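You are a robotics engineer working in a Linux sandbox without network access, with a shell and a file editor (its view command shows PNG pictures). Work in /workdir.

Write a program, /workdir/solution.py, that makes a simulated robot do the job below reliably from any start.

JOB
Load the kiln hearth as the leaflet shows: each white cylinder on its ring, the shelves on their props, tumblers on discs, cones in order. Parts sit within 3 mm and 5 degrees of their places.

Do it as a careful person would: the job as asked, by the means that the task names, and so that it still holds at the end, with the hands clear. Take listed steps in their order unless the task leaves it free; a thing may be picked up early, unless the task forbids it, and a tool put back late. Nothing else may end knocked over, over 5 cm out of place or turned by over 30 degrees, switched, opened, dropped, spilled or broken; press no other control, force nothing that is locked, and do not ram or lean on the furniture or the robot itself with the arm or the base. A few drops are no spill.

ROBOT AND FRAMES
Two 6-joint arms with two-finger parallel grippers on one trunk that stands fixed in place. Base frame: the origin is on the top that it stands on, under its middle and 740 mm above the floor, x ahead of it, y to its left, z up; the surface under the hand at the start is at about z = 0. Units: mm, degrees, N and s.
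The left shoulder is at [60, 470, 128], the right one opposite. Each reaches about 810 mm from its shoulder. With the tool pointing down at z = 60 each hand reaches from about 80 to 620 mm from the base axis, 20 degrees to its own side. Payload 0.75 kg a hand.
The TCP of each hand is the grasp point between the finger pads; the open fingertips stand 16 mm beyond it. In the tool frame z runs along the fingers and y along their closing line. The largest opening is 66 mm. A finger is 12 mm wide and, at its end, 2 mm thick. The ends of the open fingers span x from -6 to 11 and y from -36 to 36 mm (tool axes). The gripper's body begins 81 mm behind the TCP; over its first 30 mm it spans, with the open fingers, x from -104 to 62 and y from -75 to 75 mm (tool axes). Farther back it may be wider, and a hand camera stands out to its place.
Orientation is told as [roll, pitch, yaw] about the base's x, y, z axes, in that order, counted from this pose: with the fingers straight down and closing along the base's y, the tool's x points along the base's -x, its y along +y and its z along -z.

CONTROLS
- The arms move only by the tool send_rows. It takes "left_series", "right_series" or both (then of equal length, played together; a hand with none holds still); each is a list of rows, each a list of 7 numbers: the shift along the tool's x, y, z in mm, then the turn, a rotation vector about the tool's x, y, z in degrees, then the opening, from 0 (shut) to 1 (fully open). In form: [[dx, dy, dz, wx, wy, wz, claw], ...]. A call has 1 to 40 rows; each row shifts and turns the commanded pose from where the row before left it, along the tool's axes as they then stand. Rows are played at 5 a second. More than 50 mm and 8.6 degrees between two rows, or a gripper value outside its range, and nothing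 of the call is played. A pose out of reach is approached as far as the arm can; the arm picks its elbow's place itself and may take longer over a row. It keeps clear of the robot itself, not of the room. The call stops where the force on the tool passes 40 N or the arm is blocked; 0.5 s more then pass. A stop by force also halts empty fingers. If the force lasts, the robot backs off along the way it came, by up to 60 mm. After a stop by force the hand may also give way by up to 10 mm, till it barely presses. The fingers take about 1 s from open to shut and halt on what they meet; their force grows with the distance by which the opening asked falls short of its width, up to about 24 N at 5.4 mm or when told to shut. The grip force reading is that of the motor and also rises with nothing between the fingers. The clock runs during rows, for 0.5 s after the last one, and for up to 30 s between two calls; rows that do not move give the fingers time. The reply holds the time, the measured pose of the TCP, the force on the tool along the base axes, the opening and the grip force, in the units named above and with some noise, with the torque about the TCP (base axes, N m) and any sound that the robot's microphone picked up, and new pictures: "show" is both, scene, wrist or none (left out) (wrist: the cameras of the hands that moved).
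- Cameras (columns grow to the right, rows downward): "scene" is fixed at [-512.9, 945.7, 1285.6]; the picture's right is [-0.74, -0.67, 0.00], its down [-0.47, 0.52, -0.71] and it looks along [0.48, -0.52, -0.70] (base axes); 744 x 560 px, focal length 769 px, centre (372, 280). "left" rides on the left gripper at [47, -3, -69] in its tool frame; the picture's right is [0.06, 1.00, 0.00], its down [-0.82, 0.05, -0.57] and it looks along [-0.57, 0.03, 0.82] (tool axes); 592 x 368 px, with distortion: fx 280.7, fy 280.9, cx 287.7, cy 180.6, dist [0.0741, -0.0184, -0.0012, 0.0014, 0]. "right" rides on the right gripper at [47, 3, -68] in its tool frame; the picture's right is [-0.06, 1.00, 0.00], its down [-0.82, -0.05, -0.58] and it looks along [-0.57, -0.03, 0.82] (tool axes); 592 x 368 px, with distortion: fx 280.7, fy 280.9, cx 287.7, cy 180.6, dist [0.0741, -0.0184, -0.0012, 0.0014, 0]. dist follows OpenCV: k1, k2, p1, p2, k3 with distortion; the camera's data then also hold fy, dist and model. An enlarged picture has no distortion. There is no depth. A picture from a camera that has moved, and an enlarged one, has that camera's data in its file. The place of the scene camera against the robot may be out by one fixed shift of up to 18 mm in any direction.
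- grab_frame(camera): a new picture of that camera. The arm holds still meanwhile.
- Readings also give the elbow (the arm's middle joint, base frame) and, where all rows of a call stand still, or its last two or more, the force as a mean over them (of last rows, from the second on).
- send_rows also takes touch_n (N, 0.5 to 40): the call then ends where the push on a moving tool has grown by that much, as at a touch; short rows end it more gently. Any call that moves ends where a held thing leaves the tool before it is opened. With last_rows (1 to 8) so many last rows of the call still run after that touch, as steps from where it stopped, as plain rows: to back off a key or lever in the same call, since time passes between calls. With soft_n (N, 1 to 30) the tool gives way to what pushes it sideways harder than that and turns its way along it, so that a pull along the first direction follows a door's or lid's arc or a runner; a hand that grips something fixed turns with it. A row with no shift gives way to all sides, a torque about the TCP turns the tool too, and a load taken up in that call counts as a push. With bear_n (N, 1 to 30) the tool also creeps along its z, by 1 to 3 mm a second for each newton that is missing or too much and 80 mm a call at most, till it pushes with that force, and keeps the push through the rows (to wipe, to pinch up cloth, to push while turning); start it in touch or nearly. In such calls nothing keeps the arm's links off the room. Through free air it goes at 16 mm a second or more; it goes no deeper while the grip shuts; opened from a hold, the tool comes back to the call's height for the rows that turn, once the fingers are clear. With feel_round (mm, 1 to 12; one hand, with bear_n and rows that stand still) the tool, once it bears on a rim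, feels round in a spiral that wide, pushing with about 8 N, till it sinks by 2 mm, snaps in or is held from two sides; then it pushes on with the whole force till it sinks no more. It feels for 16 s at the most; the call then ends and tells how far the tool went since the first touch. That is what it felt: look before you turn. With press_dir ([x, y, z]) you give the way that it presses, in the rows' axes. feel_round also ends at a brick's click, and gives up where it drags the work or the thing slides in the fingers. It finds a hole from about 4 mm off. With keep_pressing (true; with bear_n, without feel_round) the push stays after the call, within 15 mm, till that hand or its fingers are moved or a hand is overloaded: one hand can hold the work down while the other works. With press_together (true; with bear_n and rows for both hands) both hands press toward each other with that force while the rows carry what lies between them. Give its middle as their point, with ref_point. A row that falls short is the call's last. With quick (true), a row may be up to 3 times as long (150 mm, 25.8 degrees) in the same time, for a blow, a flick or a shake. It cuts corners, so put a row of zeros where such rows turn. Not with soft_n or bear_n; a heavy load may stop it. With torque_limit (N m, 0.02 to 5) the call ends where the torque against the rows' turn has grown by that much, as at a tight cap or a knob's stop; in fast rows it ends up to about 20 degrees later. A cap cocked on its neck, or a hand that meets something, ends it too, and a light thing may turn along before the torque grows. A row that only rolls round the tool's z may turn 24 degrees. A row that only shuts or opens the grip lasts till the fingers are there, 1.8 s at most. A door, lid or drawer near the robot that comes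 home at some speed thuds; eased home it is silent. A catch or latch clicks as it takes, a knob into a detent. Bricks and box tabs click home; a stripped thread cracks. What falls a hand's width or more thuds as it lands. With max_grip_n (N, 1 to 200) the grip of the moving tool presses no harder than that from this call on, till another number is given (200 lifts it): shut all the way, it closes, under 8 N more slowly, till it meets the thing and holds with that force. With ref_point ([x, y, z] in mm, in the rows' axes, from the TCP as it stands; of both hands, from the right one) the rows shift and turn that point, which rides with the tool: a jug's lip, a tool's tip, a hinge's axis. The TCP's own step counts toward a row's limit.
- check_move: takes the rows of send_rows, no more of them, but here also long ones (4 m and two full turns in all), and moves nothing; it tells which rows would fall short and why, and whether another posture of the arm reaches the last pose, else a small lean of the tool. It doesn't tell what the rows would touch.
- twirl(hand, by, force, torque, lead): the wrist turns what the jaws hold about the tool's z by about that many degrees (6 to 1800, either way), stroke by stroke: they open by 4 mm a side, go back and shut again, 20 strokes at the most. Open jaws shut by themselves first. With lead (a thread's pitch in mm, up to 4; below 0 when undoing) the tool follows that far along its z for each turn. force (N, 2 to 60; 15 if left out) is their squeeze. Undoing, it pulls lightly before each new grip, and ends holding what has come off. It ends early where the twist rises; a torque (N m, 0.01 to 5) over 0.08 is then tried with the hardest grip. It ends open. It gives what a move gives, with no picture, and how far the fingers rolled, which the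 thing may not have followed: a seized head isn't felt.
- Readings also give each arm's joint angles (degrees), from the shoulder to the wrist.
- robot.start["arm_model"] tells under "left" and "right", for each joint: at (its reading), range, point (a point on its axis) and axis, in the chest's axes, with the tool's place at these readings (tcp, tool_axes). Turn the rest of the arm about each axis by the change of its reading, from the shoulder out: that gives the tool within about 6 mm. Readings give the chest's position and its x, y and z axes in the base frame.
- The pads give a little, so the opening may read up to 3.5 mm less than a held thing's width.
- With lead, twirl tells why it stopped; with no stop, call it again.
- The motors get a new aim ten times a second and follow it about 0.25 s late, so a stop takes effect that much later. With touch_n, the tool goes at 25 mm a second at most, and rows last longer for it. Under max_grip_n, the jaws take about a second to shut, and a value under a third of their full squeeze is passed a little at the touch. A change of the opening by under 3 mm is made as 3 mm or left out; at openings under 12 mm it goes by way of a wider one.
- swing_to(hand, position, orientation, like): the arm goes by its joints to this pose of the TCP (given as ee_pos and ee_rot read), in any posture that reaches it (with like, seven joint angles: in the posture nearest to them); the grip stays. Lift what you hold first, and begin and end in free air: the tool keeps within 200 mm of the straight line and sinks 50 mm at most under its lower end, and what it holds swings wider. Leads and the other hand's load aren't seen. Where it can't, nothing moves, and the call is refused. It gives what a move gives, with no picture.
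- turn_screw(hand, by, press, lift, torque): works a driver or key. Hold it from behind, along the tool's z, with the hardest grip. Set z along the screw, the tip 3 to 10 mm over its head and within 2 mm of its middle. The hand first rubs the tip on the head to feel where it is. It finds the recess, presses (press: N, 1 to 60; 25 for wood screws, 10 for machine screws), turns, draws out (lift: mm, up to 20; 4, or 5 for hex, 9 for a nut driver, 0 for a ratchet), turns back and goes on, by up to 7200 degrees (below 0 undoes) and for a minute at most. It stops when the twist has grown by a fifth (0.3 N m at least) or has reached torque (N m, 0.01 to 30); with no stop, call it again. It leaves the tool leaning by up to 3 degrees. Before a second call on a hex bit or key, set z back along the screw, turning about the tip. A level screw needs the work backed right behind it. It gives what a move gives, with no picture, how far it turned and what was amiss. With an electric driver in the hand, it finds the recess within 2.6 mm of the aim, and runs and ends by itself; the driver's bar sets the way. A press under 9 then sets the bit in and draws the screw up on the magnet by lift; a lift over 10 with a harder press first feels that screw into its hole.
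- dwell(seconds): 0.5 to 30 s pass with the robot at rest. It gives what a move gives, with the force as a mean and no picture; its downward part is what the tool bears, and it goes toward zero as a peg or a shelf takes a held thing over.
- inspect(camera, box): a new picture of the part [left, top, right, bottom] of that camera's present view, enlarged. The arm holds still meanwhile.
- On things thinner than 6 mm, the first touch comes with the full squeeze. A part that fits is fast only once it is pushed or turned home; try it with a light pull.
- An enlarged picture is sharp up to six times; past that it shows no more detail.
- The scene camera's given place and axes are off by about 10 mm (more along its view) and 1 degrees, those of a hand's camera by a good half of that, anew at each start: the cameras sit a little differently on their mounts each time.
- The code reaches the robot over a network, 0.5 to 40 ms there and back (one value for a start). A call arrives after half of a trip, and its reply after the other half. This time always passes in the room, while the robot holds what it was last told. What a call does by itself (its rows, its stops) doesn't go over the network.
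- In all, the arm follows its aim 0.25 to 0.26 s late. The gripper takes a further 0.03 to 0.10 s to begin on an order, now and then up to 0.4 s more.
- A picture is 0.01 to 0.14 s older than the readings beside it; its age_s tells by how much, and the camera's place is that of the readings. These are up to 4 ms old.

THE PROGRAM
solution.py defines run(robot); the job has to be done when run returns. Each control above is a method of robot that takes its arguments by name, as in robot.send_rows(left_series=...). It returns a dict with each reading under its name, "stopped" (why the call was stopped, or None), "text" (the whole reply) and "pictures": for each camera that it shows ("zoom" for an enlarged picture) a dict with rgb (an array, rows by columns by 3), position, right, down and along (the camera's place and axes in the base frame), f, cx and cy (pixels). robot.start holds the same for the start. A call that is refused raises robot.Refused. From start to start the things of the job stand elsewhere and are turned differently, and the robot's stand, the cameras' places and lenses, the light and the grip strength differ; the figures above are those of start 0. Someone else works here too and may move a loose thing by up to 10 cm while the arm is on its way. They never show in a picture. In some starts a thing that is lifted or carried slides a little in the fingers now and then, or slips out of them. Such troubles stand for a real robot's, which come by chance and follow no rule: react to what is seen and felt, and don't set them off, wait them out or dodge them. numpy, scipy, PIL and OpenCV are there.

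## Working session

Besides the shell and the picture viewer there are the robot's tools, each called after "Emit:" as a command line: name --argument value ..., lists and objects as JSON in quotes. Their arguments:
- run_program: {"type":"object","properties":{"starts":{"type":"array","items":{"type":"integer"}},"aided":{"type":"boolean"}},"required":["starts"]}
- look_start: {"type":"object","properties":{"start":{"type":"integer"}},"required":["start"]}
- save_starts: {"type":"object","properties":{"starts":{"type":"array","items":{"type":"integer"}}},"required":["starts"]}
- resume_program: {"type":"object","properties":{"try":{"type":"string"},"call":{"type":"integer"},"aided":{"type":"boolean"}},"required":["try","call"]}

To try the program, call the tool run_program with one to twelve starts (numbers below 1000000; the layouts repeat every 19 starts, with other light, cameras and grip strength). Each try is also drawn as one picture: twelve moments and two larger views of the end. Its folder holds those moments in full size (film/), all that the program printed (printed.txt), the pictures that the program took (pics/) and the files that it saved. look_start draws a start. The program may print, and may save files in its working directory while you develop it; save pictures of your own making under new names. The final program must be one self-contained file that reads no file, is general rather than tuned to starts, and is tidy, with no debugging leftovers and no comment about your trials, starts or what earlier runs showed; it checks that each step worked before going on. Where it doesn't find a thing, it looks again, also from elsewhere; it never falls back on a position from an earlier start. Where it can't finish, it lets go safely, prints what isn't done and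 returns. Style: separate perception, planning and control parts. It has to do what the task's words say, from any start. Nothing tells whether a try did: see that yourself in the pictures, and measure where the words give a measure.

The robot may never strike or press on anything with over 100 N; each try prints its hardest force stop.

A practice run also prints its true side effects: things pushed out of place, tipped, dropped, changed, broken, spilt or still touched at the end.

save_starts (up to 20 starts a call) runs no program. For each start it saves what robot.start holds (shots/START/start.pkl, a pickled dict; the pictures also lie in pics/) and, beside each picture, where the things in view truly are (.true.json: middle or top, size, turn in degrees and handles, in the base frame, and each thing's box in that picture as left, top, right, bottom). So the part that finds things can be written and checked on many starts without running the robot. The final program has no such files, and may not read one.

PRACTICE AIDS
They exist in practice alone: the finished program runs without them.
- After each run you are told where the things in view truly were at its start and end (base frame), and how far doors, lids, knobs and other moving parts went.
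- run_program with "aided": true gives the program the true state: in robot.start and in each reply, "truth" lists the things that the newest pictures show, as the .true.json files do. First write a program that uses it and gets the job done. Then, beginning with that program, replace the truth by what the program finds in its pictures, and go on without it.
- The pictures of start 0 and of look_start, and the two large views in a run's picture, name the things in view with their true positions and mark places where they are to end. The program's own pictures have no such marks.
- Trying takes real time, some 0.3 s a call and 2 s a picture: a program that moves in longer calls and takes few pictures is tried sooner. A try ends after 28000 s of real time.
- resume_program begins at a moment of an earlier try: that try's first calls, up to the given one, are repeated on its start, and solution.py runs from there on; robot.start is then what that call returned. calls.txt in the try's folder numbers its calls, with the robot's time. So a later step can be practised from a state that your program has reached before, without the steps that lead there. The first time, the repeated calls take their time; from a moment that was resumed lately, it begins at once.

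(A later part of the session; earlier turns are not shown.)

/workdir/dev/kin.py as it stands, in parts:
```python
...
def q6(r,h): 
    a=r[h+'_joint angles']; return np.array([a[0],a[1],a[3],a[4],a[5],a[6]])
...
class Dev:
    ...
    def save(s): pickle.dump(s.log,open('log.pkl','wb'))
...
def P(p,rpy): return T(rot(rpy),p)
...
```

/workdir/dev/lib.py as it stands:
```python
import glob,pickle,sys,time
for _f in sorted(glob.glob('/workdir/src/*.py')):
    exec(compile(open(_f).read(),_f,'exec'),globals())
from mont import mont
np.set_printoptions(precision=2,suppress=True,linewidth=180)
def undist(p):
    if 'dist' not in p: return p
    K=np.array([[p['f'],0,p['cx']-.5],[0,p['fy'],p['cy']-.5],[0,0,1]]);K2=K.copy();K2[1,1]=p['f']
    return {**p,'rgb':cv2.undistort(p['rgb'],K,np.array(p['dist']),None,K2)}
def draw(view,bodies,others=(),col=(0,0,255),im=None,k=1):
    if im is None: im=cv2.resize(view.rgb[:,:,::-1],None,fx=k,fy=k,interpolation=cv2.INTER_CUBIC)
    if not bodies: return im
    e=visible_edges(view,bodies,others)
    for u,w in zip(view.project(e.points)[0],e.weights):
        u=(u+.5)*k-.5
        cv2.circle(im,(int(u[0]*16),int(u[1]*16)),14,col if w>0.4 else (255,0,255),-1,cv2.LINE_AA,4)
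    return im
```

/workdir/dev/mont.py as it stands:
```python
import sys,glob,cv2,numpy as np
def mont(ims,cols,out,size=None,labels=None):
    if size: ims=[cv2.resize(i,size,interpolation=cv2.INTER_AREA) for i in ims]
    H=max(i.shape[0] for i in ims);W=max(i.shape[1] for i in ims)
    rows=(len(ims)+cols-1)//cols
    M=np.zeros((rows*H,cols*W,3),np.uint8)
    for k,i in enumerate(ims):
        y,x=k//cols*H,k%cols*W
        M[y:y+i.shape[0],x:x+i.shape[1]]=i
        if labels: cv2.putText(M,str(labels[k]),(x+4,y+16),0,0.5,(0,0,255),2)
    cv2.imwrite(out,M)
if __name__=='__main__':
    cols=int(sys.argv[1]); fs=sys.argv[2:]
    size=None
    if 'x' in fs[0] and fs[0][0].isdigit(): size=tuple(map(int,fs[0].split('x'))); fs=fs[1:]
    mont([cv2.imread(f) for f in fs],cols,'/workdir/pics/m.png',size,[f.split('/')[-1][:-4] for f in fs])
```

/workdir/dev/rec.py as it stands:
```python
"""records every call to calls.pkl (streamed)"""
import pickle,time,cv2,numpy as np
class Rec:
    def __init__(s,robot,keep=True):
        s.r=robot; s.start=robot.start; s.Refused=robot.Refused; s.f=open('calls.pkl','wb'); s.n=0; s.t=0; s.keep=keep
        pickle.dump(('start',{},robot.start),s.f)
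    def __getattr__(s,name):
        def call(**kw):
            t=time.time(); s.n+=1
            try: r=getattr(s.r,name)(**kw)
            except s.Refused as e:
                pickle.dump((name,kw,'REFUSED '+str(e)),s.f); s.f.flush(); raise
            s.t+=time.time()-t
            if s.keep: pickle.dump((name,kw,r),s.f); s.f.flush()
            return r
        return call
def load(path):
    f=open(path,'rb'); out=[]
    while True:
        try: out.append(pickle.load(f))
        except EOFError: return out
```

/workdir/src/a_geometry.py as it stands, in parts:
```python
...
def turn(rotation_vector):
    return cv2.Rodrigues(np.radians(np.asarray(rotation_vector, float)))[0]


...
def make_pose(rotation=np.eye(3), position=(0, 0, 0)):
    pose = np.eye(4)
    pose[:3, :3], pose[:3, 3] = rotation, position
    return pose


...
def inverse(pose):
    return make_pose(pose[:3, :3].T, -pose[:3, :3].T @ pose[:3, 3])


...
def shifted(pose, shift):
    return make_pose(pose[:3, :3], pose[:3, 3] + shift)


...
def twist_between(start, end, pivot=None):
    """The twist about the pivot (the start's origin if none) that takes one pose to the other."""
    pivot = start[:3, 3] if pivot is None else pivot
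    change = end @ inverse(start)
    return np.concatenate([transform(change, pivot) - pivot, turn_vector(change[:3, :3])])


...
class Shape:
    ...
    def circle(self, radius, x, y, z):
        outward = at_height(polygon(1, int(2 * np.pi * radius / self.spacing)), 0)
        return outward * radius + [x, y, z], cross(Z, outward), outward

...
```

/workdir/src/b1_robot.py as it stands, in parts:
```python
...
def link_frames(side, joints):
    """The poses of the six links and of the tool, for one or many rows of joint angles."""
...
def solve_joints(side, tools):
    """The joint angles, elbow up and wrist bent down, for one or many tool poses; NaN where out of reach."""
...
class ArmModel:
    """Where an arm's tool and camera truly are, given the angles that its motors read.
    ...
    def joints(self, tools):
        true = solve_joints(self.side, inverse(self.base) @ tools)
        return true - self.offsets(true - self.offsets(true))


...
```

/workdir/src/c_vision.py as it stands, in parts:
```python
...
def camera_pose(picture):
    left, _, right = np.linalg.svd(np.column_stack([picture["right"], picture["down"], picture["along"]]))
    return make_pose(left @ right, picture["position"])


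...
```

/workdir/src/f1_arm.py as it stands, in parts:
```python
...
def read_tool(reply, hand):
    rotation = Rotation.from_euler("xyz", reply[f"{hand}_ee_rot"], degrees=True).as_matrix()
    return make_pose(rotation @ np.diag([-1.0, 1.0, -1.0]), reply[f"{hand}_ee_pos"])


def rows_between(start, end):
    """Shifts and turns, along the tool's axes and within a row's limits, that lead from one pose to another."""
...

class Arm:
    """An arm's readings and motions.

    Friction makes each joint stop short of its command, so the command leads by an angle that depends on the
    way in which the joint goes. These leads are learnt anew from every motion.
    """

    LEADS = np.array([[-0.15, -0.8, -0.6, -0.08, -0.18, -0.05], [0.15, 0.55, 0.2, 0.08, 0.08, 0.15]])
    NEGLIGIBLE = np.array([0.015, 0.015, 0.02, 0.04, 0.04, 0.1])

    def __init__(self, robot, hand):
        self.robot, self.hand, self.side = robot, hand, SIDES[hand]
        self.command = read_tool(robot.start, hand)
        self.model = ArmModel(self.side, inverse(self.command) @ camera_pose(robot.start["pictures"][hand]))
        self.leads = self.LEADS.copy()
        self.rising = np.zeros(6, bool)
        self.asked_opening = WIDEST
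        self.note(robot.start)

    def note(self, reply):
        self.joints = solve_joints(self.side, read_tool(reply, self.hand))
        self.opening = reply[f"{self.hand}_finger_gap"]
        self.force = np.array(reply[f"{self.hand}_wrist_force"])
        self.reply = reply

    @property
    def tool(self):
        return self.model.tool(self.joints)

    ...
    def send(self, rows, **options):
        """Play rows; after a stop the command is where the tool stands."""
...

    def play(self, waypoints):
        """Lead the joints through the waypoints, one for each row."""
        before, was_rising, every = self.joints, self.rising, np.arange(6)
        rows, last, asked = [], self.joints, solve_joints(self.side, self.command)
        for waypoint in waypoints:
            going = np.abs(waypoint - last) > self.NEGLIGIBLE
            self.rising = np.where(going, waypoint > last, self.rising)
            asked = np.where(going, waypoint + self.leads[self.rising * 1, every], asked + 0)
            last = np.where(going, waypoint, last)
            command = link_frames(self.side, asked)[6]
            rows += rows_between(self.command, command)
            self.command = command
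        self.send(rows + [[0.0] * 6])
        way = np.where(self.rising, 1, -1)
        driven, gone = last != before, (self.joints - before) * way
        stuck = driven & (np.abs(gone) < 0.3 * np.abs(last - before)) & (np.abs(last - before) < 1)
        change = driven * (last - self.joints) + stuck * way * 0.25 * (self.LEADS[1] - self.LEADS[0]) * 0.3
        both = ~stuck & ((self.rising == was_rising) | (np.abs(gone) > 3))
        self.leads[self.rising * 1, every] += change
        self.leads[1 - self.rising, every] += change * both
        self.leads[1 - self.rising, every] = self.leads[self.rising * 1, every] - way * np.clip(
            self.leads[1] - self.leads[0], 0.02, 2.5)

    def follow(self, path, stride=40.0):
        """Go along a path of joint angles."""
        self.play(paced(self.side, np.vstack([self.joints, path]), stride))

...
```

```bash
cd /workdir && cat > /tmp/t2.py <<'EOF'
import sys; sys.path.insert(0,'/workdir/dev')
from lib import *
import kin,rec
L=rec.load(sys.argv[1])
h='right'
for n,kw,r in L[:int(sys.argv[2])]:
    if n=='swing_to': cmd=kin.P(kw['position'],kw['orientation'])
    elif n=='send_rows' and h+'_series' in kw:
        for row in kw[h+'_series']: cmd=cmd@make_pose(turn(row[3:6]),row[:3])
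    elif n!='dwell': continue
    q=solve_joints(-1,read_tool(r,h)); c=solve_joints(-1,cmd)
    print(r['time_s'],len(kw.get(h+'_series',[])),'c',c,'m',q,'o',c-q)
EOF
python3 /tmp/t2.py runs/008_start16/calls.pkl 24
```

```text
4.7 0 c [ 49.84  14.86  56.18   0.   108.95  49.84] m [ 50.06  14.78  57.42  -0.1  108.38  49.93] o [-0.22  0.09 -1.24  0.1   0.57 -0.08]
6.8 8 c [ 30.23  -5.01 100.45   0.07  83.77  30.33] m [ 30.16  -3.15 100.11   0.22  84.41  30.13] o [ 0.07 -1.86  0.34 -0.15 -0.63  0.2 ]
8.3 5 c [ 30.75  -6.07 100.59  -0.13  83.32  30.78] m [ 30.62  -4.48 100.54  -0.15  83.68  30.74] o [ 0.13 -1.6   0.06  0.02 -0.36  0.04]
9.2 2 c [30.45 -4.45 99.51  0.04 83.86 30.4 ] m [ 30.59  -4.51 100.36  -0.21  83.8   30.71] o [-0.14  0.05 -0.85  0.25  0.05 -0.31]
10.1 2 c [30.22 -4.05 99.41  0.25 84.01 30.05] m [ 30.27  -4.21 100.27   0.09  83.88  30.46] o [-0.06  0.16 -0.87  0.16  0.12 -0.41]
11.0 2 c [30.61 -4.05 99.38 -0.07 84.08 30.05] m [ 30.31  -4.01 100.15  -0.04  84.    30.02] o [ 0.3  -0.04 -0.77 -0.03  0.08  0.04]
11.9 2 c [ 30.68  -5.8  100.39  -0.07  83.62  30.33] m [ 30.7   -4.02 100.29  -0.26  83.88  30.33] o [-0.02 -1.78  0.1   0.19 -0.26  0.01]
13.1 3 c [30.   -6.09 99.51  0.16 84.   30.33] m [ 30.27  -4.4  100.32  -0.01  83.86  30.27] o [-0.26 -1.69 -0.81  0.17  0.14  0.07]
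14.0 2 c [30.47 -3.71 99.19  0.16 84.19 30.5 ] m [ 30.28  -3.86 100.15   0.24  83.92  30.35] o [ 0.19  0.16 -0.96 -0.08  0.27  0.14]
14.9 2 c [30.7  -5.74 99.05 -0.03 84.32 30.63] m [30.43 -3.9  99.85  0.28 84.12 30.5 ] o [ 0.27 -1.84 -0.8  -0.31  0.2   0.13]
15.8 2 c [ 30.76  -6.   100.12  -0.32  83.85  30.63] m [30.58 -4.14 99.96 -0.24 83.97 30.6 ] o [ 0.18 -1.87  0.15 -0.08 -0.12  0.03]
16.7 2 c [ 30.2   -3.82 100.16   0.41  84.25  30.2 ] m [ 30.39  -3.84 100.13   0.34  84.09  30.35] o [-0.19  0.02  0.03  0.07  0.15 -0.15]
17.8 3 c [30.67 -5.92 99.08 -0.08 83.93 30.62] m [30.58 -4.18 99.84  0.07 84.07 30.47] o [ 0.09 -1.74 -0.76 -0.15 -0.14  0.14]
18.7 2 c [ 30.3   -4.04 100.04  -0.15  83.93  30.62] m [ 30.31  -4.17 100.4    0.1   83.94  30.5 ] o [-0.01  0.13 -0.36 -0.25 -0.01  0.12]
19.8 3 c [30.87 -5.96 99.32 -0.25 84.29 30.93] m [ 30.57  -4.37 100.4    0.    83.97  30.87] o [ 0.31 -1.58 -1.08 -0.25  0.31  0.06]
20.7 2 c [31.09 -3.98 98.94 -0.25 84.47 30.93] m [31.02 -3.94 99.76 -0.26 84.34 30.95] o [ 0.07 -0.04 -0.82  0.01  0.13 -0.02]
21.7 2 c [ 30.53  -5.8  100.04  -0.03  83.8   30.55] m [30.84 -4.01 99.97 -0.22 84.05 30.77] o [-0.31 -1.78  0.07  0.19 -0.26 -0.22]
22.6 2 c [ 30.47  -6.1  100.15   0.21  84.26  30.55] m [ 30.49  -4.31 100.06   0.21  84.01  30.37] o [-0.01 -1.79  0.09 -0.    0.25  0.18]
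23.5 2 c [ 31.15  -4.16 100.17  -0.46  84.39  30.84] m [ 30.92  -3.93 100.    -0.45  84.54  30.56] o [ 0.23 -0.23  0.17 -0.01 -0.16  0.28]
24.6 3 c [ 30.77  -6.   100.25   0.01  83.46  31.07] m [ 30.91  -4.02 100.06  -0.33  83.8   30.95] o [-0.14 -1.98  0.18  0.34 -0.34  0.12]
26.7 8 c [ 30.63  -3.77 104.33   0.33  79.06  30.46] m [ 30.73  -3.7  104.29   0.35  79.2   30.67] o [-0.11 -0.07  0.04 -0.02 -0.15 -0.2 ]
27.6 2 c [ 31.07  -3.61 103.3   -0.38  79.43  30.9 ] m [ 31.    -3.58 104.19  -0.24  79.18  31.04] o [ 0.08 -0.04 -0.89 -0.13  0.25 -0.14]
```

```bash
cd /workdir && cat > /tmp/t2.py <<'EOF'
import sys; sys.path.insert(0,'/workdir/dev')
from lib import *
import kin,rec
L=rec.load(sys.argv[1])
h='right'
D=[];P=[]
for n,kw,r in L[:int(sys.argv[2])]:
    if n=='swing_to': cmd=kin.P(kw['position'],kw['orientation'])
    elif n=='send_rows' and h+'_series' in kw:
        for row in kw[h+'_series']: cmd=cmd@make_pose(turn(row[3:6]),row[:3])
    elif n!='dwell': continue
    q=solve_joints(-1,read_tool(r,h)); c=solve_joints(-1,cmd); j=kin.q6(r,h)
    D.append(q-j); P.append(twist_between(read_tool(r,h),link_frames(-1,j)[6]))
    print(r['time_s'],len(kw.get(h+'_series',[])),'j',j,'o',c-j, r['left_ee_pos'],r['left_ee_rot'],kin.q6(r,'left')) if len(D)<24 else 0
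print(np.std(D,0),np.mean(D,0),np.std(P,0))
EOF
python3 /tmp/t2.py runs/008_start16/calls.pkl 50 | sed 's/  */ /g'
```

```text
4.7 0 j [ 50. 14.9 57.4 0. 108.4 49.9] o [-0.16 -0.04 -1.22 0. 0.55 -0.06] [287.4, 556.5, 329.5] [-1.3, -9.8, 20.3] [-22.2 -25. 95.3 1.7 100. -1.6]
6.8 8 j [ 30.1 -3.1 100. 0.3 84.4 30.1] o [ 0.13 -1.91 0.45 -0.23 -0.63 0.23] [287.2, 556.4, 329.2] [-1.4, -9.7, 20.3] [-22.2 -25. 95.4 1.7 100. -1.6]
8.3 5 j [ 30.6 -4.4 100.5 -0.1 83.6 30.7] o [ 0.15 -1.67 0.09 -0.03 -0.28 0.08] [287.2, 556.4, 329.0] [-1.4, -9.7, 20.3] [-22.2 -25.1 95.4 1.7 100. -1.6]
9.2 2 j [ 30.5 -4.4 100.3 -0.1 83.8 30.6] o [-0.05 -0.05 -0.79 0.14 0.06 -0.2 ] [287.1, 556.4, 329.0] [-1.4, -9.7, 20.3] [-22.2 -25.1 95.4 1.7 100. -1.6]
10.1 2 j [ 30.3 -4.1 100.2 0.2 83.9 30.3] o [-0.08 0.05 -0.79 0.05 0.11 -0.25] [287.0, 556.4, 328.9] [-1.4, -9.7, 20.4] [-22.2 -25.1 95.5 1.7 100. -1.6]
11.0 2 j [ 30.3 -3.9 100.1 -0.1 84. 30. ] o [ 0.31 -0.15 -0.72 0.03 0.08 0.05] [287.0, 556.4, 328.9] [-1.4, -9.7, 20.4] [-22.2 -25.1 95.5 1.7 100. -1.6]
11.9 2 j [ 30.6 -3.9 100.2 -0.2 83.9 30.2] o [ 0.08 -1.9 0.19 0.13 -0.28 0.13] [286.9, 556.4, 328.8] [-1.4, -9.7, 20.4] [-22.2 -25.1 95.5 1.7 100. -1.6]
13.1 3 j [ 30.3 -4.3 100.3 0. 83.8 30.2] o [-0.3 -1.79 -0.79 0.16 0.2 0.13] [286.8, 556.3, 328.8] [-1.4, -9.7, 20.4] [-22.3 -25.1 95.5 1.7 100. -1.6]
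14.0 2 j [ 30.3 -3.8 100.1 0.3 83.9 30.3] o [ 0.17 0.09 -0.91 -0.14 0.29 0.2 ] [286.7, 556.3, 328.8] [-1.4, -9.7, 20.4] [-22.3 -25.2 95.5 1.7 100. -1.6]
14.9 2 j [30.4 -3.8 99.8 0.2 84.1 30.5] o [ 0.3 -1.94 -0.75 -0.23 0.22 0.13] [286.7, 556.3, 328.8] [-1.4, -9.7, 20.4] [-22.3 -25.2 95.5 1.7 100. -1.6]
15.8 2 j [30.5 -4.1 99.9 -0.2 84. 30.5] o [ 0.26 -1.9 0.22 -0.12 -0.15 0.13] [286.5, 556.3, 328.7] [-1.4, -9.7, 20.4] [-22.3 -25.2 95.6 1.7 100. -1.6]
16.7 2 j [ 30.4 -3.8 100.1 0.4 84.1 30.2] o [-0.2 -0.02 0.06 0.01 0.15 -0. ] [286.5, 556.3, 328.7] [-1.4, -9.7, 20.4] [-22.3 -25.2 95.6 1.7 100. -1.6]
17.8 3 j [30.5 -4.1 99.8 0.1 84.1 30.4] o [ 0.17 -1.82 -0.72 -0.18 -0.17 0.22] [286.4, 556.2, 328.7] [-1.4, -9.7, 20.4] [-22.3 -25.2 95.6 1.7 100. -1.6]
18.7 2 j [ 30.3 -4.1 100.4 0.1 83.9 30.4] o [-0. 0.06 -0.36 -0.25 0.03 0.22] [286.3, 556.2, 328.7] [-1.4, -9.7, 20.4] [-22.3 -25.2 95.6 1.7 100. -1.6]
19.8 3 j [ 30.6 -4.2 100.3 0. 84. 30.8] o [ 0.27 -1.76 -0.98 -0.25 0.29 0.13] [286.3, 556.2, 328.7] [-1.4, -9.7, 20.4] [-22.3 -25.2 95.6 1.7 100. -1.6]
20.7 2 j [31. -3.8 99.7 -0.2 84.4 30.9] o [ 0.09 -0.18 -0.76 -0.05 0.07 0.03] [286.2, 556.2, 328.8] [-1.4, -9.8, 20.4] [-22.3 -25.3 95.6 1.7 100. -1.6]
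21.7 2 j [30.8 -3.9 99.9 -0.2 84. 30.7] o [-0.27 -1.9 0.14 0.17 -0.2 -0.15] [286.2, 556.2, 328.8] [-1.4, -9.8, 20.4] [-22.3 -25.3 95.6 1.7 100. -1.6]
22.6 2 j [ 30.5 -4.2 100. 0.2 84. 30.3] o [-0.03 -1.9 0.15 0.01 0.26 0.25] [286.1, 556.2, 328.8] [-1.4, -9.8, 20.4] [-22.3 -25.3 95.6 1.7 100. -1.6]
23.5 2 j [ 30.9 -3.9 100. -0.4 84.5 30.5] o [ 0.25 -0.26 0.17 -0.06 -0.11 0.34] [286.1, 556.2, 328.8] [-1.4, -9.8, 20.4] [-22.3 -25.3 95.6 1.7 100. -1.6]
24.6 3 j [ 30.9 -4. 100.1 -0.3 83.7 30.8] o [-0.13 -2. 0.15 0.31 -0.24 0.27] [286.1, 556.1, 328.9] [-1.4, -9.8, 20.4] [-22.3 -25.3 95.6 1.7 100. -1.6]
26.7 8 j [ 30.7 -3.6 104.3 0.4 79.2 30.6] o [-0.07 -0.17 0.03 -0.07 -0.14 -0.14] [286.0, 556.1, 328.9] [-1.4, -9.8, 20.4] [-22.3 -25.3 95.6 1.7 100. -1.6]
27.6 2 j [ 31. -3.5 104.2 -0.2 79.2 31. ] o [ 0.07 -0.11 -0.9 -0.18 0.23 -0.1 ] [285.6, 556.2, 328.9] [-1.4, -9.8, 20.4] [-22.3 -25.3 95.6 1.7 100. -1.6]
28.5 2 j [ 30.9 -3.3 103.9 0.1 79.6 30.8] o [-0.22 -0.28 -0.64 -0.12 0.07 -0.22] [285.6, 556.2, 328.9] [-1.4, -9.8, 20.4] [-22.3 -25.4 95.6 1.7 100. -1.6]
[0.04 0.04 0.04 0.04 0.05 0.05] [ 0.02 -0.09 0.06 -0.04 0. 0.06] [0.2 0.21 0.24 0.05 0.06 0.05]
```

```bash
cd /workdir && cat > solution.py <<'EOF'
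import sys; sys.path.insert(0,'/workdir/dev')
from lib import *
from rec import Rec
import kin
def run(robot):
    robot=Rec(robot); out=open('out.txt','w')
    a=Arm(robot,'right'); b=Arm(robot,'left')
    b.follow([PARKED])
    r=robot.swing_to(hand='right',position=[330,-150,300],orientation=[0,0,0])
    a.note(r); a.command=kin.P([330,-150,300],[0,0,0])
    T=kin.P([340,-30,220],[0,0,20]); a.follow([a.model.joints(T)])
    c=a.joints+a.leads.mean(0); D=[]
    def go(c):
        M=link_frames(-1,c)[6]; rows=rows_between(a.command,M); a.command=M; a.send(rows)
        D.append(np.r_[c,a.joints])
    go(c)
    for js,st in (([0,3,4,5],[.05]*4),([1],[.1]),([2],[.07])):
        for d,n in ((1,18),(-1,28),(1,10)):
            for i in range(n):
                c=c.copy(); c[js]+=d*np.array(st); go(c)
    np.save('D.npy',np.array(D))
    print(robot.n,robot.t,a.reply['time_s'])
EOF
cat > dev/plot.py <<'EOF'
import numpy as np,cv2
def plot(series,W=500,H=260,title=''):
    im=np.full((H,W,3),255,np.uint8); cols=[(0,0,0),(0,0,255),(255,0,0),(0,160,0),(200,0,200),(0,160,200)]
    lo=min(np.min(s) for s in series); hi=max(np.max(s) for s in series)+1e-9
    for s,c in zip(series,cols):
        p=np.column_stack([np.linspace(30,W-5,len(s)),H-10-(np.array(s)-lo)/(hi-lo)*(H-25)]).astype(np.int32)
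        cv2.polylines(im,[p],False,c,1,cv2.LINE_AA)
        for u in p: cv2.circle(im,tuple(int(x) for x in u),1,c,-1)
    cv2.putText(im,f'{title} {lo:.2f}..{hi:.2f}',(2,12),0,0.45,(0,0,0),1); return im
EOF
```

```text
(no output)
```

Emit:
run_program --starts '[16]'

```text
start 16: the program ran to its end; ended at 129 s after 172 calls; force stops 0; side effects: none; picture: runs/009_start16/film.png
truly, at the start (base frame, mm): kiln hearth middle [356.0, 36.0, 23.0], turned -87.0 degrees; shelf prop middle [293.0, 250.0, 47.0], turned -142.0 degrees; shelf prop middle [161.0, 336.0, 38.0], turned 56.0 degrees; shelf prop middle [205.0, 129.0, 38.0], turned 17.0 degrees; shelf prop middle [251.0, 340.0, 47.0], turned 52.0 degrees; narrow porcelain cylinder middle [503.0, -350.0, 39.0], turned -57.0 degrees; medium porcelain cylinder middle [434.0, -411.0, 32.0], turned -85.0 degrees; wide porcelain cylinder middle [490.0, -256.0, 33.0], turned 48.0 degrees; kiln shelf middle [462.0, 325.0, 22.0], turned -90.0 degrees; firing disc middle [94.0, -190.0, 4.0], turned 135.0 degrees; dipped tumbler middle [337.0, -194.0, 35.0], turned -7.0 degrees; kiln shelf middle [372.0, 325.0, 22.0], turned -90.0 degrees; firing disc middle [309.0, -464.0, 4.0], turned 116.0 degrees; dipped tumbler middle [382.0, -262.0, 35.0], turned -90.0 degrees; cone plaque middle [254.0, -215.0, 16.0], turned 86.0 degrees; witness cone middle [191.0, -466.0, 30.0], turned -169.0 degrees
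truly, at the end (base frame, mm): kiln hearth middle [356.0, 36.0, 23.0], turned -87.0 degrees; shelf prop middle [293.0, 250.0, 47.0], turned -142.0 degrees; shelf prop middle [161.0, 336.0, 38.0], turned 56.0 degrees; shelf prop middle [205.0, 129.0, 38.0], turned 17.0 degrees; shelf prop middle [251.0, 340.0, 47.0], turned 52.0 degrees; narrow porcelain cylinder middle [503.0, -350.0, 39.0], turned -57.0 degrees; medium porcelain cylinder middle [434.0, -411.0, 32.0], turned -85.0 degrees; wide porcelain cylinder middle [490.0, -256.0, 33.0], turned 48.0 degrees; kiln shelf middle [462.0, 325.0, 22.0], turned -90.0 degrees; firing disc middle [94.0, -190.0, 4.0], turned 135.0 degrees; dipped tumbler middle [337.0, -194.0, 35.0], turned -7.0 degrees; kiln shelf middle [372.0, 325.0, 22.0], turned -90.0 degrees; firing disc middle [309.0, -464.0, 4.0], turned 116.0 degrees; dipped tumbler middle [382.0, -262.0, 35.0], turned -90.0 degrees; cone plaque middle [254.0, -215.0, 16.0], turned 86.0 degrees; witness cone middle [191.0, -466.0, 30.0], turned -169.0 degrees
172 30.695155143737793 128.5
```

```bash
cd /workdir && cat > /tmp/t3.py <<'EOF'
import sys,glob; sys.path.insert(0,'/workdir/dev')
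from plot import *; from mont import mont
D=np.load(sorted(glob.glob('/workdir/runs/*/D.npy'))[-1])
mont([plot([D[:,j],D[:,6+j]],620,230,f'j{j}') for j in range(6)],2,'/workdir/pics/m.png')
EOF
python3 /tmp/t3.py
```

```text
(no output)
```

View /workdir/pics/m.png

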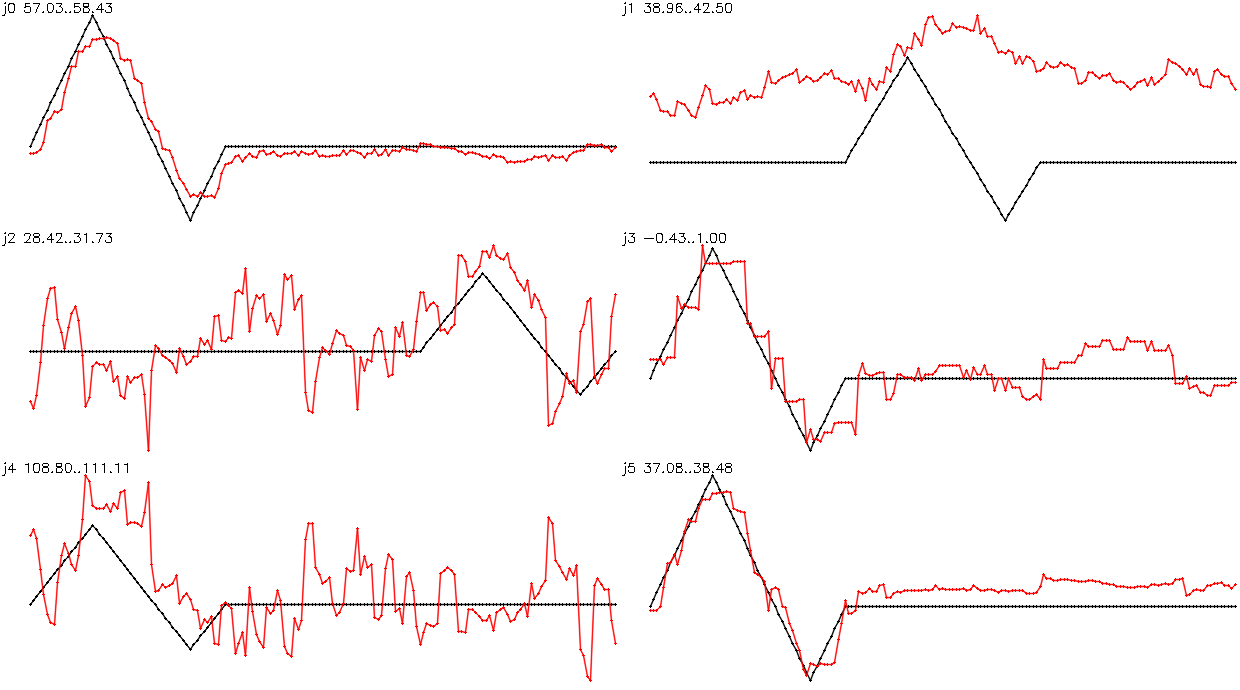

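```bash
cd /workdir && cat > solution.py <<'EOF'
import sys; sys.path.insert(0,'/workdir/dev')
from lib import *
from rec import Rec
import kin
def run(robot):
    robot=Rec(robot); out=open('out.txt','w')
    a=Arm(robot,'right'); b=Arm(robot,'left')
    b.follow([PARKED])
    r=robot.swing_to(hand='right',position=[330,-150,300],orientation=[0,0,0])
    a.note(r); a.command=kin.P([330,-150,300],[0,0,0])
    T=kin.P([340,-30,220],[0,0,20]); a.follow([a.model.joints(T)])
    c=a.joints+a.leads.mean(0); D=[]
    M=link_frames(-1,c)[6]; rows=rows_between(a.command,M); a.command=M; a.send(rows)
    def rec(k): D.append(np.r_[k,a.joints,twist_between(M,read_tool(a.reply,'right'))])
    for i in range(20): a.send([[0.]*6]); rec(0)
    for i in range(15): a.note(robot.dwell(seconds=0.7)); rec(1)
    for i in range(20): a.send([[0.001*(-1)**i]+[0.]*5]); rec(2)
    for i in range(20): a.send([[0.2*(-1)**i]+[0.]*5]); rec(3)
    for i in range(20): a.send([[0.2*(-1)**i]+[0.]*5]+[[0.]*6]*3); rec(4)
    for i in range(20): a.send([[0.2*(-1)**i]+[0.]*5],touch_n=30); rec(5)
    for i in range(20): a.send([[0,0,-10.,0,0,0],[0,0,-10.,0,0,0],[0,0,8.,0,0,0],[0,0,6.,0,0,0],[0,0,4.,0,0,0],[0,0,2.,0,0,0]]); rec(6)
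    np.save('D.npy',np.array(D))
    print(robot.n,robot.t,a.reply['time_s'])
EOF
```

```text
(no output)
```

Emit:
run_program --starts '[16]'

```text
start 16: the program crashed; ended at 110 s after 120 calls; force stops 0; side effects: none; picture: runs/010_start16/film.png
truly, at the start (base frame, mm): kiln hearth middle [356.0, 36.0, 23.0], turned -87.0 degrees; shelf prop middle [293.0, 250.0, 47.0], turned -142.0 degrees; shelf prop middle [161.0, 336.0, 38.0], turned 56.0 degrees; shelf prop middle [205.0, 129.0, 38.0], turned 17.0 degrees; shelf prop middle [251.0, 340.0, 47.0], turned 52.0 degrees; narrow porcelain cylinder middle [503.0, -350.0, 39.0], turned -57.0 degrees; medium porcelain cylinder middle [434.0, -411.0, 32.0], turned -85.0 degrees; wide porcelain cylinder middle [490.0, -256.0, 33.0], turned 48.0 degrees; kiln shelf middle [462.0, 325.0, 22.0], turned -90.0 degrees; firing disc middle [94.0, -190.0, 4.0], turned 135.0 degrees; dipped tumbler middle [337.0, -194.0, 35.0], turned -7.0 degrees; kiln shelf middle [372.0, 325.0, 22.0], turned -90.0 degrees; firing disc middle [309.0, -464.0, 4.0], turned 116.0 degrees; dipped tumbler middle [382.0, -262.0, 35.0], turned -90.0 degrees; cone plaque middle [254.0, -215.0, 16.0], turned 86.0 degrees; witness cone middle [191.0, -466.0, 30.0], turned -169.0 degrees
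truly, at the end (base frame, mm): kiln hearth middle [356.0, 36.0, 23.0], turned -87.0 degrees; shelf prop middle [293.0, 250.0, 47.0], turned -142.0 degrees; shelf prop middle [161.0, 336.0, 38.0], turned 56.0 degrees; shelf prop middle [205.0, 129.0, 38.0], turned 17.0 degrees; shelf prop middle [251.0, 340.0, 47.0], turned 52.0 degrees; narrow porcelain cylinder middle [503.0, -350.0, 39.0], turned -57.0 degrees; medium porcelain cylinder middle [434.0, -411.0, 32.0], turned -85.0 degrees; wide porcelain cylinder middle [490.0, -256.0, 33.0], turned 48.0 degrees; kiln shelf middle [462.0, 325.0, 22.0], turned -90.0 degrees; firing disc middle [94.0, -190.0, 4.0], turned 135.0 degrees; dipped tumbler middle [337.0, -194.0, 35.0], turned -7.0 degrees; kiln shelf middle [372.0, 325.0, 22.0], turned -90.0 degrees; firing disc middle [309.0, -464.0, 4.0], turned 116.0 degrees; dipped tumbler middle [382.0, -262.0, 35.0], turned -90.0 degrees; cone plaque middle [254.0, -215.0, 16.0], turned 86.0 degrees; witness cone middle [191.0, -466.0, 30.0], turned -169.0 degrees
Traceback (most recent call last):
  File "solution.py", line 21, in run
    for i in range(20): a.send([[0,0,-10.,0,0,0],[0,0,-10.,0,0,0],[0,0,8.,0,0,0],[0,0,6.,0,0,0],[0,0,4.,0,0,0],[0,0,2.,0,0,0]]); rec(6)
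                        ~~~~~~^^^^^^^^^^^^^^^^^^^^^^^^^^^^^^^^^^^^^^^^^^^^^^^^^^^^^^^^^^^^^^^^^^^^^^^^^^^^^^^^^^^^^^^^^^^^^^^^^
  File "/workdir/src/f1_arm.py", line 78, in send
    raise Trouble(f"the {self.hand} arm stopped: {reply['stopped'] or 'a row fell short'}")
lib.Trouble: the right arm stopped: a row fell short
```

```bash
cd /workdir && cat > /tmp/t3.py <<'EOF'
import sys,glob; sys.path.insert(0,'/workdir/dev')
from plot import *; from mont import mont
D=np.load(sorted(glob.glob('/workdir/runs/*/D.npy'))[-1])
Q=D[:,1:7]-D[:,1:7].mean(0)
mont([plot([D[:,0]/6,Q[:,1],Q[:,2],Q[:,4]],620,230,'j1 j2 j4'),plot([D[:,0]/12,Q[:,0],Q[:,3],Q[:,5]],620,230,'j0 j3 j5'),plot([D[:,0]/6,*D[:,7:10].T],620,230,'xyz'),plot([D[:,0]/6,*D[:,10:].T],620,230,'rot')],2,'/workdir/pics/m.png')
EOF
python3 /tmp/t3.py
```

```text
(no output)
```

View /workdir/pics/m.png

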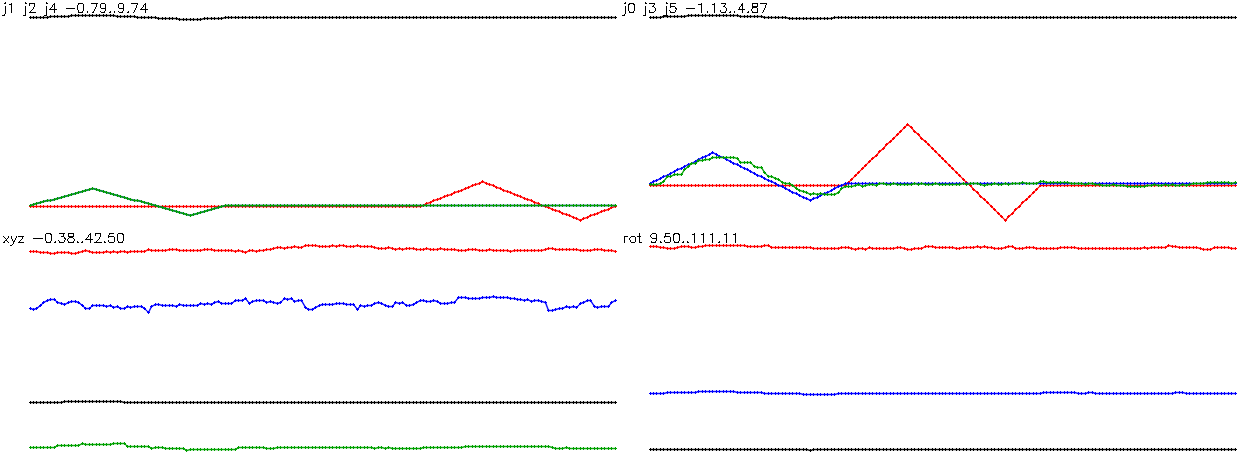

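```bash
cd /workdir && cat > /tmp/t3.py <<'EOF'
import sys,glob; sys.path.insert(0,'/workdir/dev')
from lib import *
from plot import *; import rec
L=rec.load('/workdir/runs/010_start16/calls.pkl')[4:-1]
M=read_tool(L[0][2],'right')
D=np.array([np.r_[0,solve_joints(-1,read_tool(r,'right')),twist_between(M,read_tool(r,'right'))] for n,k,r in L])
D[1:,0]=np.repeat(range(6),[20,15,20,20,20,20])[:len(D)-1]
Q=D[:,1:7]-D[:,1:7].mean(0)
mont([plot([D[:,0]/6,Q[:,1],Q[:,2],Q[:,4]],620,230,'j1 j2 j4'),plot([D[:,0]/12,Q[:,0],Q[:,3],Q[:,5]],620,230,'j0 j3 j5'),plot([D[:,0]/6,*D[:,7:10].T],620,230,'xyz'),plot([D[:,0]/6,*D[:,10:].T],620,230,'rot')],2,'/workdir/pics/m.png')
print(rec.load('/workdir/runs/010_start16/calls.pkl')[-1][2]['text'][-500:])
EOF
python3 /tmp/t3.py
```

```text
ce: [-5.2, -7.8, -3.2]
right_wrist_torque: [0.24, -0.22, -0.02]
right_finger_gap: 65.9
right_gripper_force: 0.0
right_joint angles: [57.5, 46.8, 0.0, 14.6, 0.1, 119.0, 37.5]
right_elbow: [198.9, -251.2, 290.1]
right hand out of reach, approached as far as the arm can: row 2 (row 2: the arm is stretched; short by 3.0 mm and 0.0 degrees)
right joints allow a turn about the tool's z of: [130.0, -210.0]
chest position: [0.2, 0.0, 127.8]
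chest axes: [[1.0, 0.0, 0.0], [0.0, 1.0, 0.0], [0.0, 0.0, 1.0]]
```

View /workdir/pics/m.png

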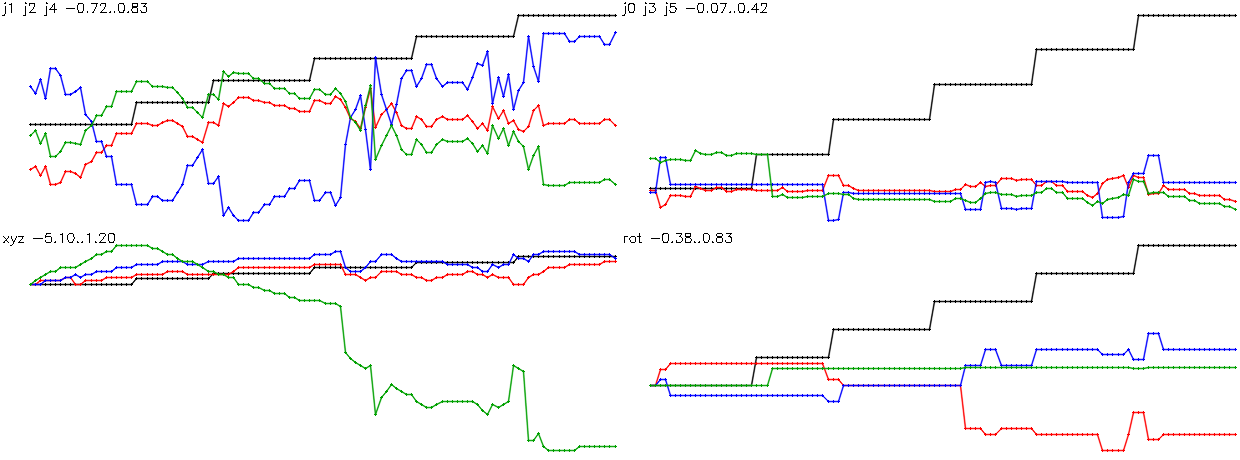

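```bash
cd /workdir && cat > /tmp/t3.py <<'EOF'
import sys,glob; sys.path.insert(0,'/workdir/dev')
from lib import *
from plot import *; import rec
ims=[]
for f in ('010','009'):
    L=rec.load(f'/workdir/runs/{f}_start16/calls.pkl')[4:-1]
    F=np.array([np.r_[r['right_wrist_force'],r['right_wrist_torque']] for n,k,r in L])
    ims+=[plot(F[:,:3].T,620,230,'F'),plot(F[:,3:].T,620,230,'T')]
mont(ims,2,'/workdir/pics/m.png')
EOF
python3 /tmp/t3.py
```

```text
(no output)
```

View /workdir/pics/m.png

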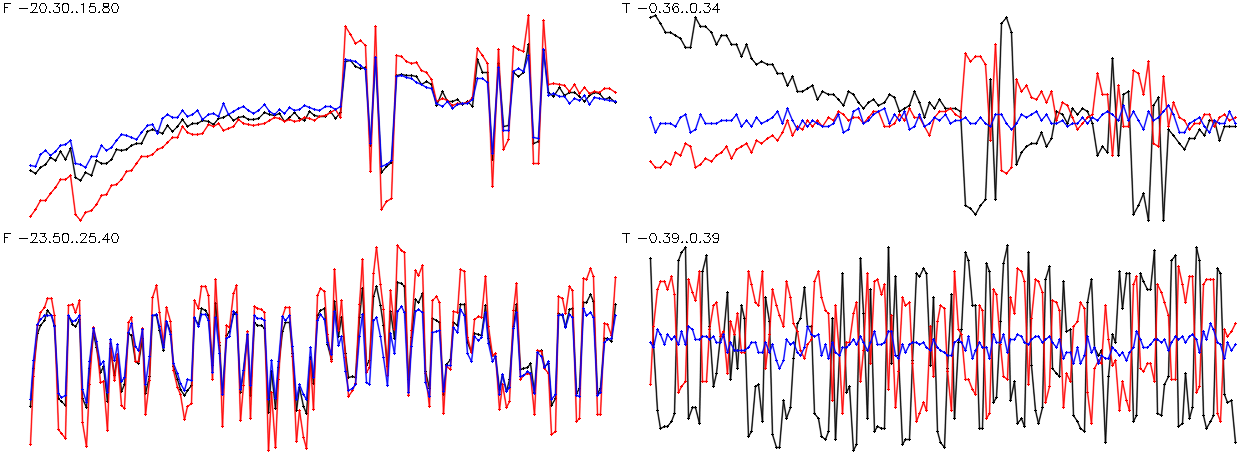

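```bash
cd /workdir && python3 - <<'EOF'
s=open('src/f1_arm.py').read()
a=s.index('class Arm:'); b=s.index('    def note(')
s=s[:a]+'''class Arm:
    """An arm's readings and motions.

    Each joint sags under its command and stops short of it by its friction. So the command leads by the sag,
    which is learnt from every motion, and by the friction's band while the joint is to turn.
    """

    BAND = np.array([0.1, 0.75, 0.36, 0.07, 0.1, 0.1])
    NEGLIGIBLE = np.array([0.05, 0.08, 0.12, 0.08, 0.08, 0.2])

    def __init__(self, robot, hand):
        self.robot, self.hand, self.side = robot, hand, SIDES[hand]
        self.command = read_tool(robot.start, hand)
        self.model = ArmModel(self.side, inverse(self.command) @ camera_pose(robot.start["pictures"][hand]))
        self.sag = np.array([0, -1.0, -0.35, 0, -0.1, 0])
        self.asked_opening = WIDEST
        self.note(robot.start)

'''+s[b:]
a=s.index('    def play('); b=s.index('    def follow(')
s=s[:a]+'''    def play(self, waypoints):
        """Lead the joints through the waypoints, one for each row, and leave them at rest within their bands."""
        trail = np.vstack([[self.joints] * 3, waypoints])
        ways = np.clip((trail[3:] - trail[:-3]) / self.NEGLIGIBLE, -1, 1) ** 3
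        leads = np.vstack([ways, ways[-1], np.zeros(6)]) * self.BAND + self.sag
        rows = []
        for command in link_frames(self.side, np.vstack([waypoints, [waypoints[-1]] * 2]) + leads)[:, 6]:
            rows += rows_between(self.command, command)
            self.command = command
        self.send(rows)
        gain = 0.9 if np.abs(trail[-1] - trail[0]).max() > 10 else 0.4
        self.sag = self.sag + gain * np.abs(ways[-1]) * (waypoints[-1] - self.joints)

'''+s[b:]
open('src/f1_arm.py','w').write(s)
EOF
cat > solution.py <<'EOF'
import sys; sys.path.insert(0,'/workdir/dev')
from lib import *
from rec import Rec
import kin
def run(robot):
    robot=Rec(robot); out=open('out.txt','w')
    a=Arm(robot,'right'); b=Arm(robot,'left')
    b.follow([PARKED])
    r=robot.swing_to(hand='right',position=[330,-150,300],orientation=[0,0,0])
    a.note(r); a.command=kin.P([330,-150,300],[0,0,0])
    rng=np.random.default_rng(1)
    def some(T,js):
        q=a.joints.copy(); M=a.tool
        J=np.array([twist_between(M,a.model.tool(q+0.1*np.eye(6)[j]))*10 for j in js]).T
        W=np.array([1,1,1,.3,.3,.5]); q[js]+=np.linalg.lstsq(J*W[:,None],twist_between(M,T)*W,rcond=None)[0]
        return q
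    for p,rpy in (([350,-300,200],[0,0,0]),([340,-10,220],[25,0,20]),([330,-100,180],[0,0,90])):
        T0=kin.P(p,rpy); a.follow([a.model.joints(T0)]); print('big',twist_between(T0,a.tool),a.sag,file=out)
        for name in ('all','wrist'):
            E=[];Dn=[]
            for k in range(6):
                T=shifted(T0,rng.normal(size=3)*1.5+[0,0,20]); a.follow([a.model.joints(T)],15)
                T=shifted(T,[0,0,-20]); a.follow([a.model.joints(T)],8); e=[twist_between(T,a.tool)]
                for i in range(4):
                    a.play(np.array([a.model.joints(T) if name=='all' else some(T,[1,3,4,5])])); e.append(twist_between(T,a.tool))
                E.append(e); M=a.tool; T=shifted(M,[0,0,-3])
                a.play(np.array([a.model.joints(T) if name=='all' else some(T,[1,3,4,5])])); Dn.append(twist_between(T,a.tool))
            E=np.array(E);Dn=np.array(Dn)
            print(name,'lat',np.sqrt((E[...,:2]**2).sum(-1).mean(0)),'z',np.sqrt((E[...,2]**2).mean(0)),'rot',np.sqrt((E[...,3:]**2).sum(-1).mean(0)),'down',np.linalg.norm(Dn[:,:2],axis=1),Dn[:,2],file=out)
        M=a.tool; a.note(robot.dwell(seconds=5)); print('creep',twist_between(M,a.tool),a.sag,file=out)
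    print(robot.n,robot.t,a.reply['time_s'])
EOF
```

```text
(no output)
```

Emit:
run_program --starts '[16]'

```text
start 16: the program ran to its end; ended at 363 s after 260 calls; force stops 0; side effects: none; picture: runs/011_start16/film.png
truly, at the start (base frame, mm): kiln hearth middle [356.0, 36.0, 23.0], turned -87.0 degrees; shelf prop middle [293.0, 250.0, 47.0], turned -142.0 degrees; shelf prop middle [161.0, 336.0, 38.0], turned 56.0 degrees; shelf prop middle [205.0, 129.0, 38.0], turned 17.0 degrees; shelf prop middle [251.0, 340.0, 47.0], turned 52.0 degrees; narrow porcelain cylinder middle [503.0, -350.0, 39.0], turned -57.0 degrees; medium porcelain cylinder middle [434.0, -411.0, 32.0], turned -85.0 degrees; wide porcelain cylinder middle [490.0, -256.0, 33.0], turned 48.0 degrees; kiln shelf middle [462.0, 325.0, 22.0], turned -90.0 degrees; firing disc middle [94.0, -190.0, 4.0], turned 135.0 degrees; dipped tumbler middle [337.0, -194.0, 35.0], turned -7.0 degrees; kiln shelf middle [372.0, 325.0, 22.0], turned -90.0 degrees; firing disc middle [309.0, -464.0, 4.0], turned 116.0 degrees; dipped tumbler middle [382.0, -262.0, 35.0], turned -90.0 degrees; cone plaque middle [254.0, -215.0, 16.0], turned 86.0 degrees; witness cone middle [191.0, -466.0, 30.0], turned -169.0 degrees
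truly, at the end (base frame, mm): kiln hearth middle [356.0, 36.0, 23.0], turned -87.0 degrees; shelf prop middle [293.0, 250.0, 47.0], turned -142.0 degrees; shelf prop middle [161.0, 336.0, 38.0], turned 56.0 degrees; shelf prop middle [205.0, 129.0, 38.0], turned 17.0 degrees; shelf prop middle [251.0, 340.0, 47.0], turned 52.0 degrees; narrow porcelain cylinder middle [503.0, -350.0, 39.0], turned -57.0 degrees; medium porcelain cylinder middle [434.0, -411.0, 32.0], turned -85.0 degrees; wide porcelain cylinder middle [490.0, -256.0, 33.0], turned 48.0 degrees; kiln shelf middle [462.0, 325.0, 22.0], turned -90.0 degrees; firing disc middle [94.0, -190.0, 4.0], turned 135.0 degrees; dipped tumbler middle [337.0, -194.0, 35.0], turned -7.0 degrees; kiln shelf middle [372.0, 325.0, 22.0], turned -90.0 degrees; firing disc middle [309.0, -464.0, 4.0], turned 116.0 degrees; dipped tumbler middle [382.0, -262.0, 35.0], turned -90.0 degrees; cone plaque middle [254.0, -215.0, 16.0], turned 86.0 degrees; witness cone middle [428.0, -320.0, 39.0], turned -180.0 degrees
260 106.37247014045715 362.7
```

```bash
cd /workdir && cat runs/011*/out.txt | sed 's/  */ /g'
```

```text
big [ 0.9 0.4 0.8 -0. -0.1 0. ] [-0.01 -1.1 -0.1 0. -0.17 -0.01]
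all lat [0.81 0.69 0.42 0.46 0.35] z [1.64 0.6 0.4 0.34 0.29] rot [0.16 0.16 0.12 0.15 0.13] down [0.64 0.45 0.63 0.99 0.67 0.58] [0.4 1.6 1.1 1.7 2.1 0.7]
wrist lat [0.44 0.47 0.39 0.45 0.53] z [1.03 0.8 0.35 0.39 0.34] rot [0.21 0.25 0.29 0.36 0.38] down [0.2 0.32 0.32 0.95 0.2 0.51] [ 2.1 -0.3 1.2 0.2 1.7 2.4]
creep [-0.2 0.1 -0.4 -0.1 0. 0. ] [-0.04 -0.6 -0.32 0.06 0.04 -0.22]
big [-0.4 -1.7 -2.6 -0.55 0.33 0. ] [ 0.01 -0.65 -0.58 0.13 -0.22 -0.23]
all lat [1.18 0.87 0.64 0.66 0.75] z [4.12 2.89 1.61 1.05 0.62] rot [0.32 0.24 0.26 0.28 0.23] down [1.14 1.3 0.73 0.22 0.5 0.32] [ 1.2 -0.4 -0.9 -1.2 1. 0.3]
wrist lat [1.3 0.74 0.6 0.46 0.46] z [3.25 3.03 1.56 1.51 0.66] rot [0.39 0.52 0.4 0.31 0.3 ] down [0.1 0.82 0.14 1.21 0.57 0.45] [2.5 0.8 1.8 0.5 2.9 2.1]
creep [-0.1 -0.5 0.2 -0.03 0.09 -0.1 ] [-0.02 -1.59 -0.3 0.08 -0.01 -0.03]
big [-0.1 1.1 -0.7 0.2 0.1 -0.3] [-0.03 -1.69 -0.28 -0.1 0.16 -0.29]
all lat [0.84 0.45 0.67 0.53 0.39] z [2.1 1.23 1.12 0.61 0.6 ] rot [0.29 0.28 0.18 0.17 0.17] down [0.2 0.51 0.36 0.2 0.73 0.36] [ 2.1 0.8 0.8 2. -0.4 1.5]
wrist lat [0.77 0.57 0.37 0.39 0.42] z [1.75 1.27 1.2 0.72 0.74] rot [0.24 0.26 0.18 0.31 0.29] down [0.51 0.32 0.32 0.98 0.32 0.41] [2.6 2.9 2.6 2.9 0.1 2.4]
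creep [-0.3 -0.3 0. 0. -0. -0. ] [-0.03 -1.64 -0.12 -0.05 0.05 0.05]
```

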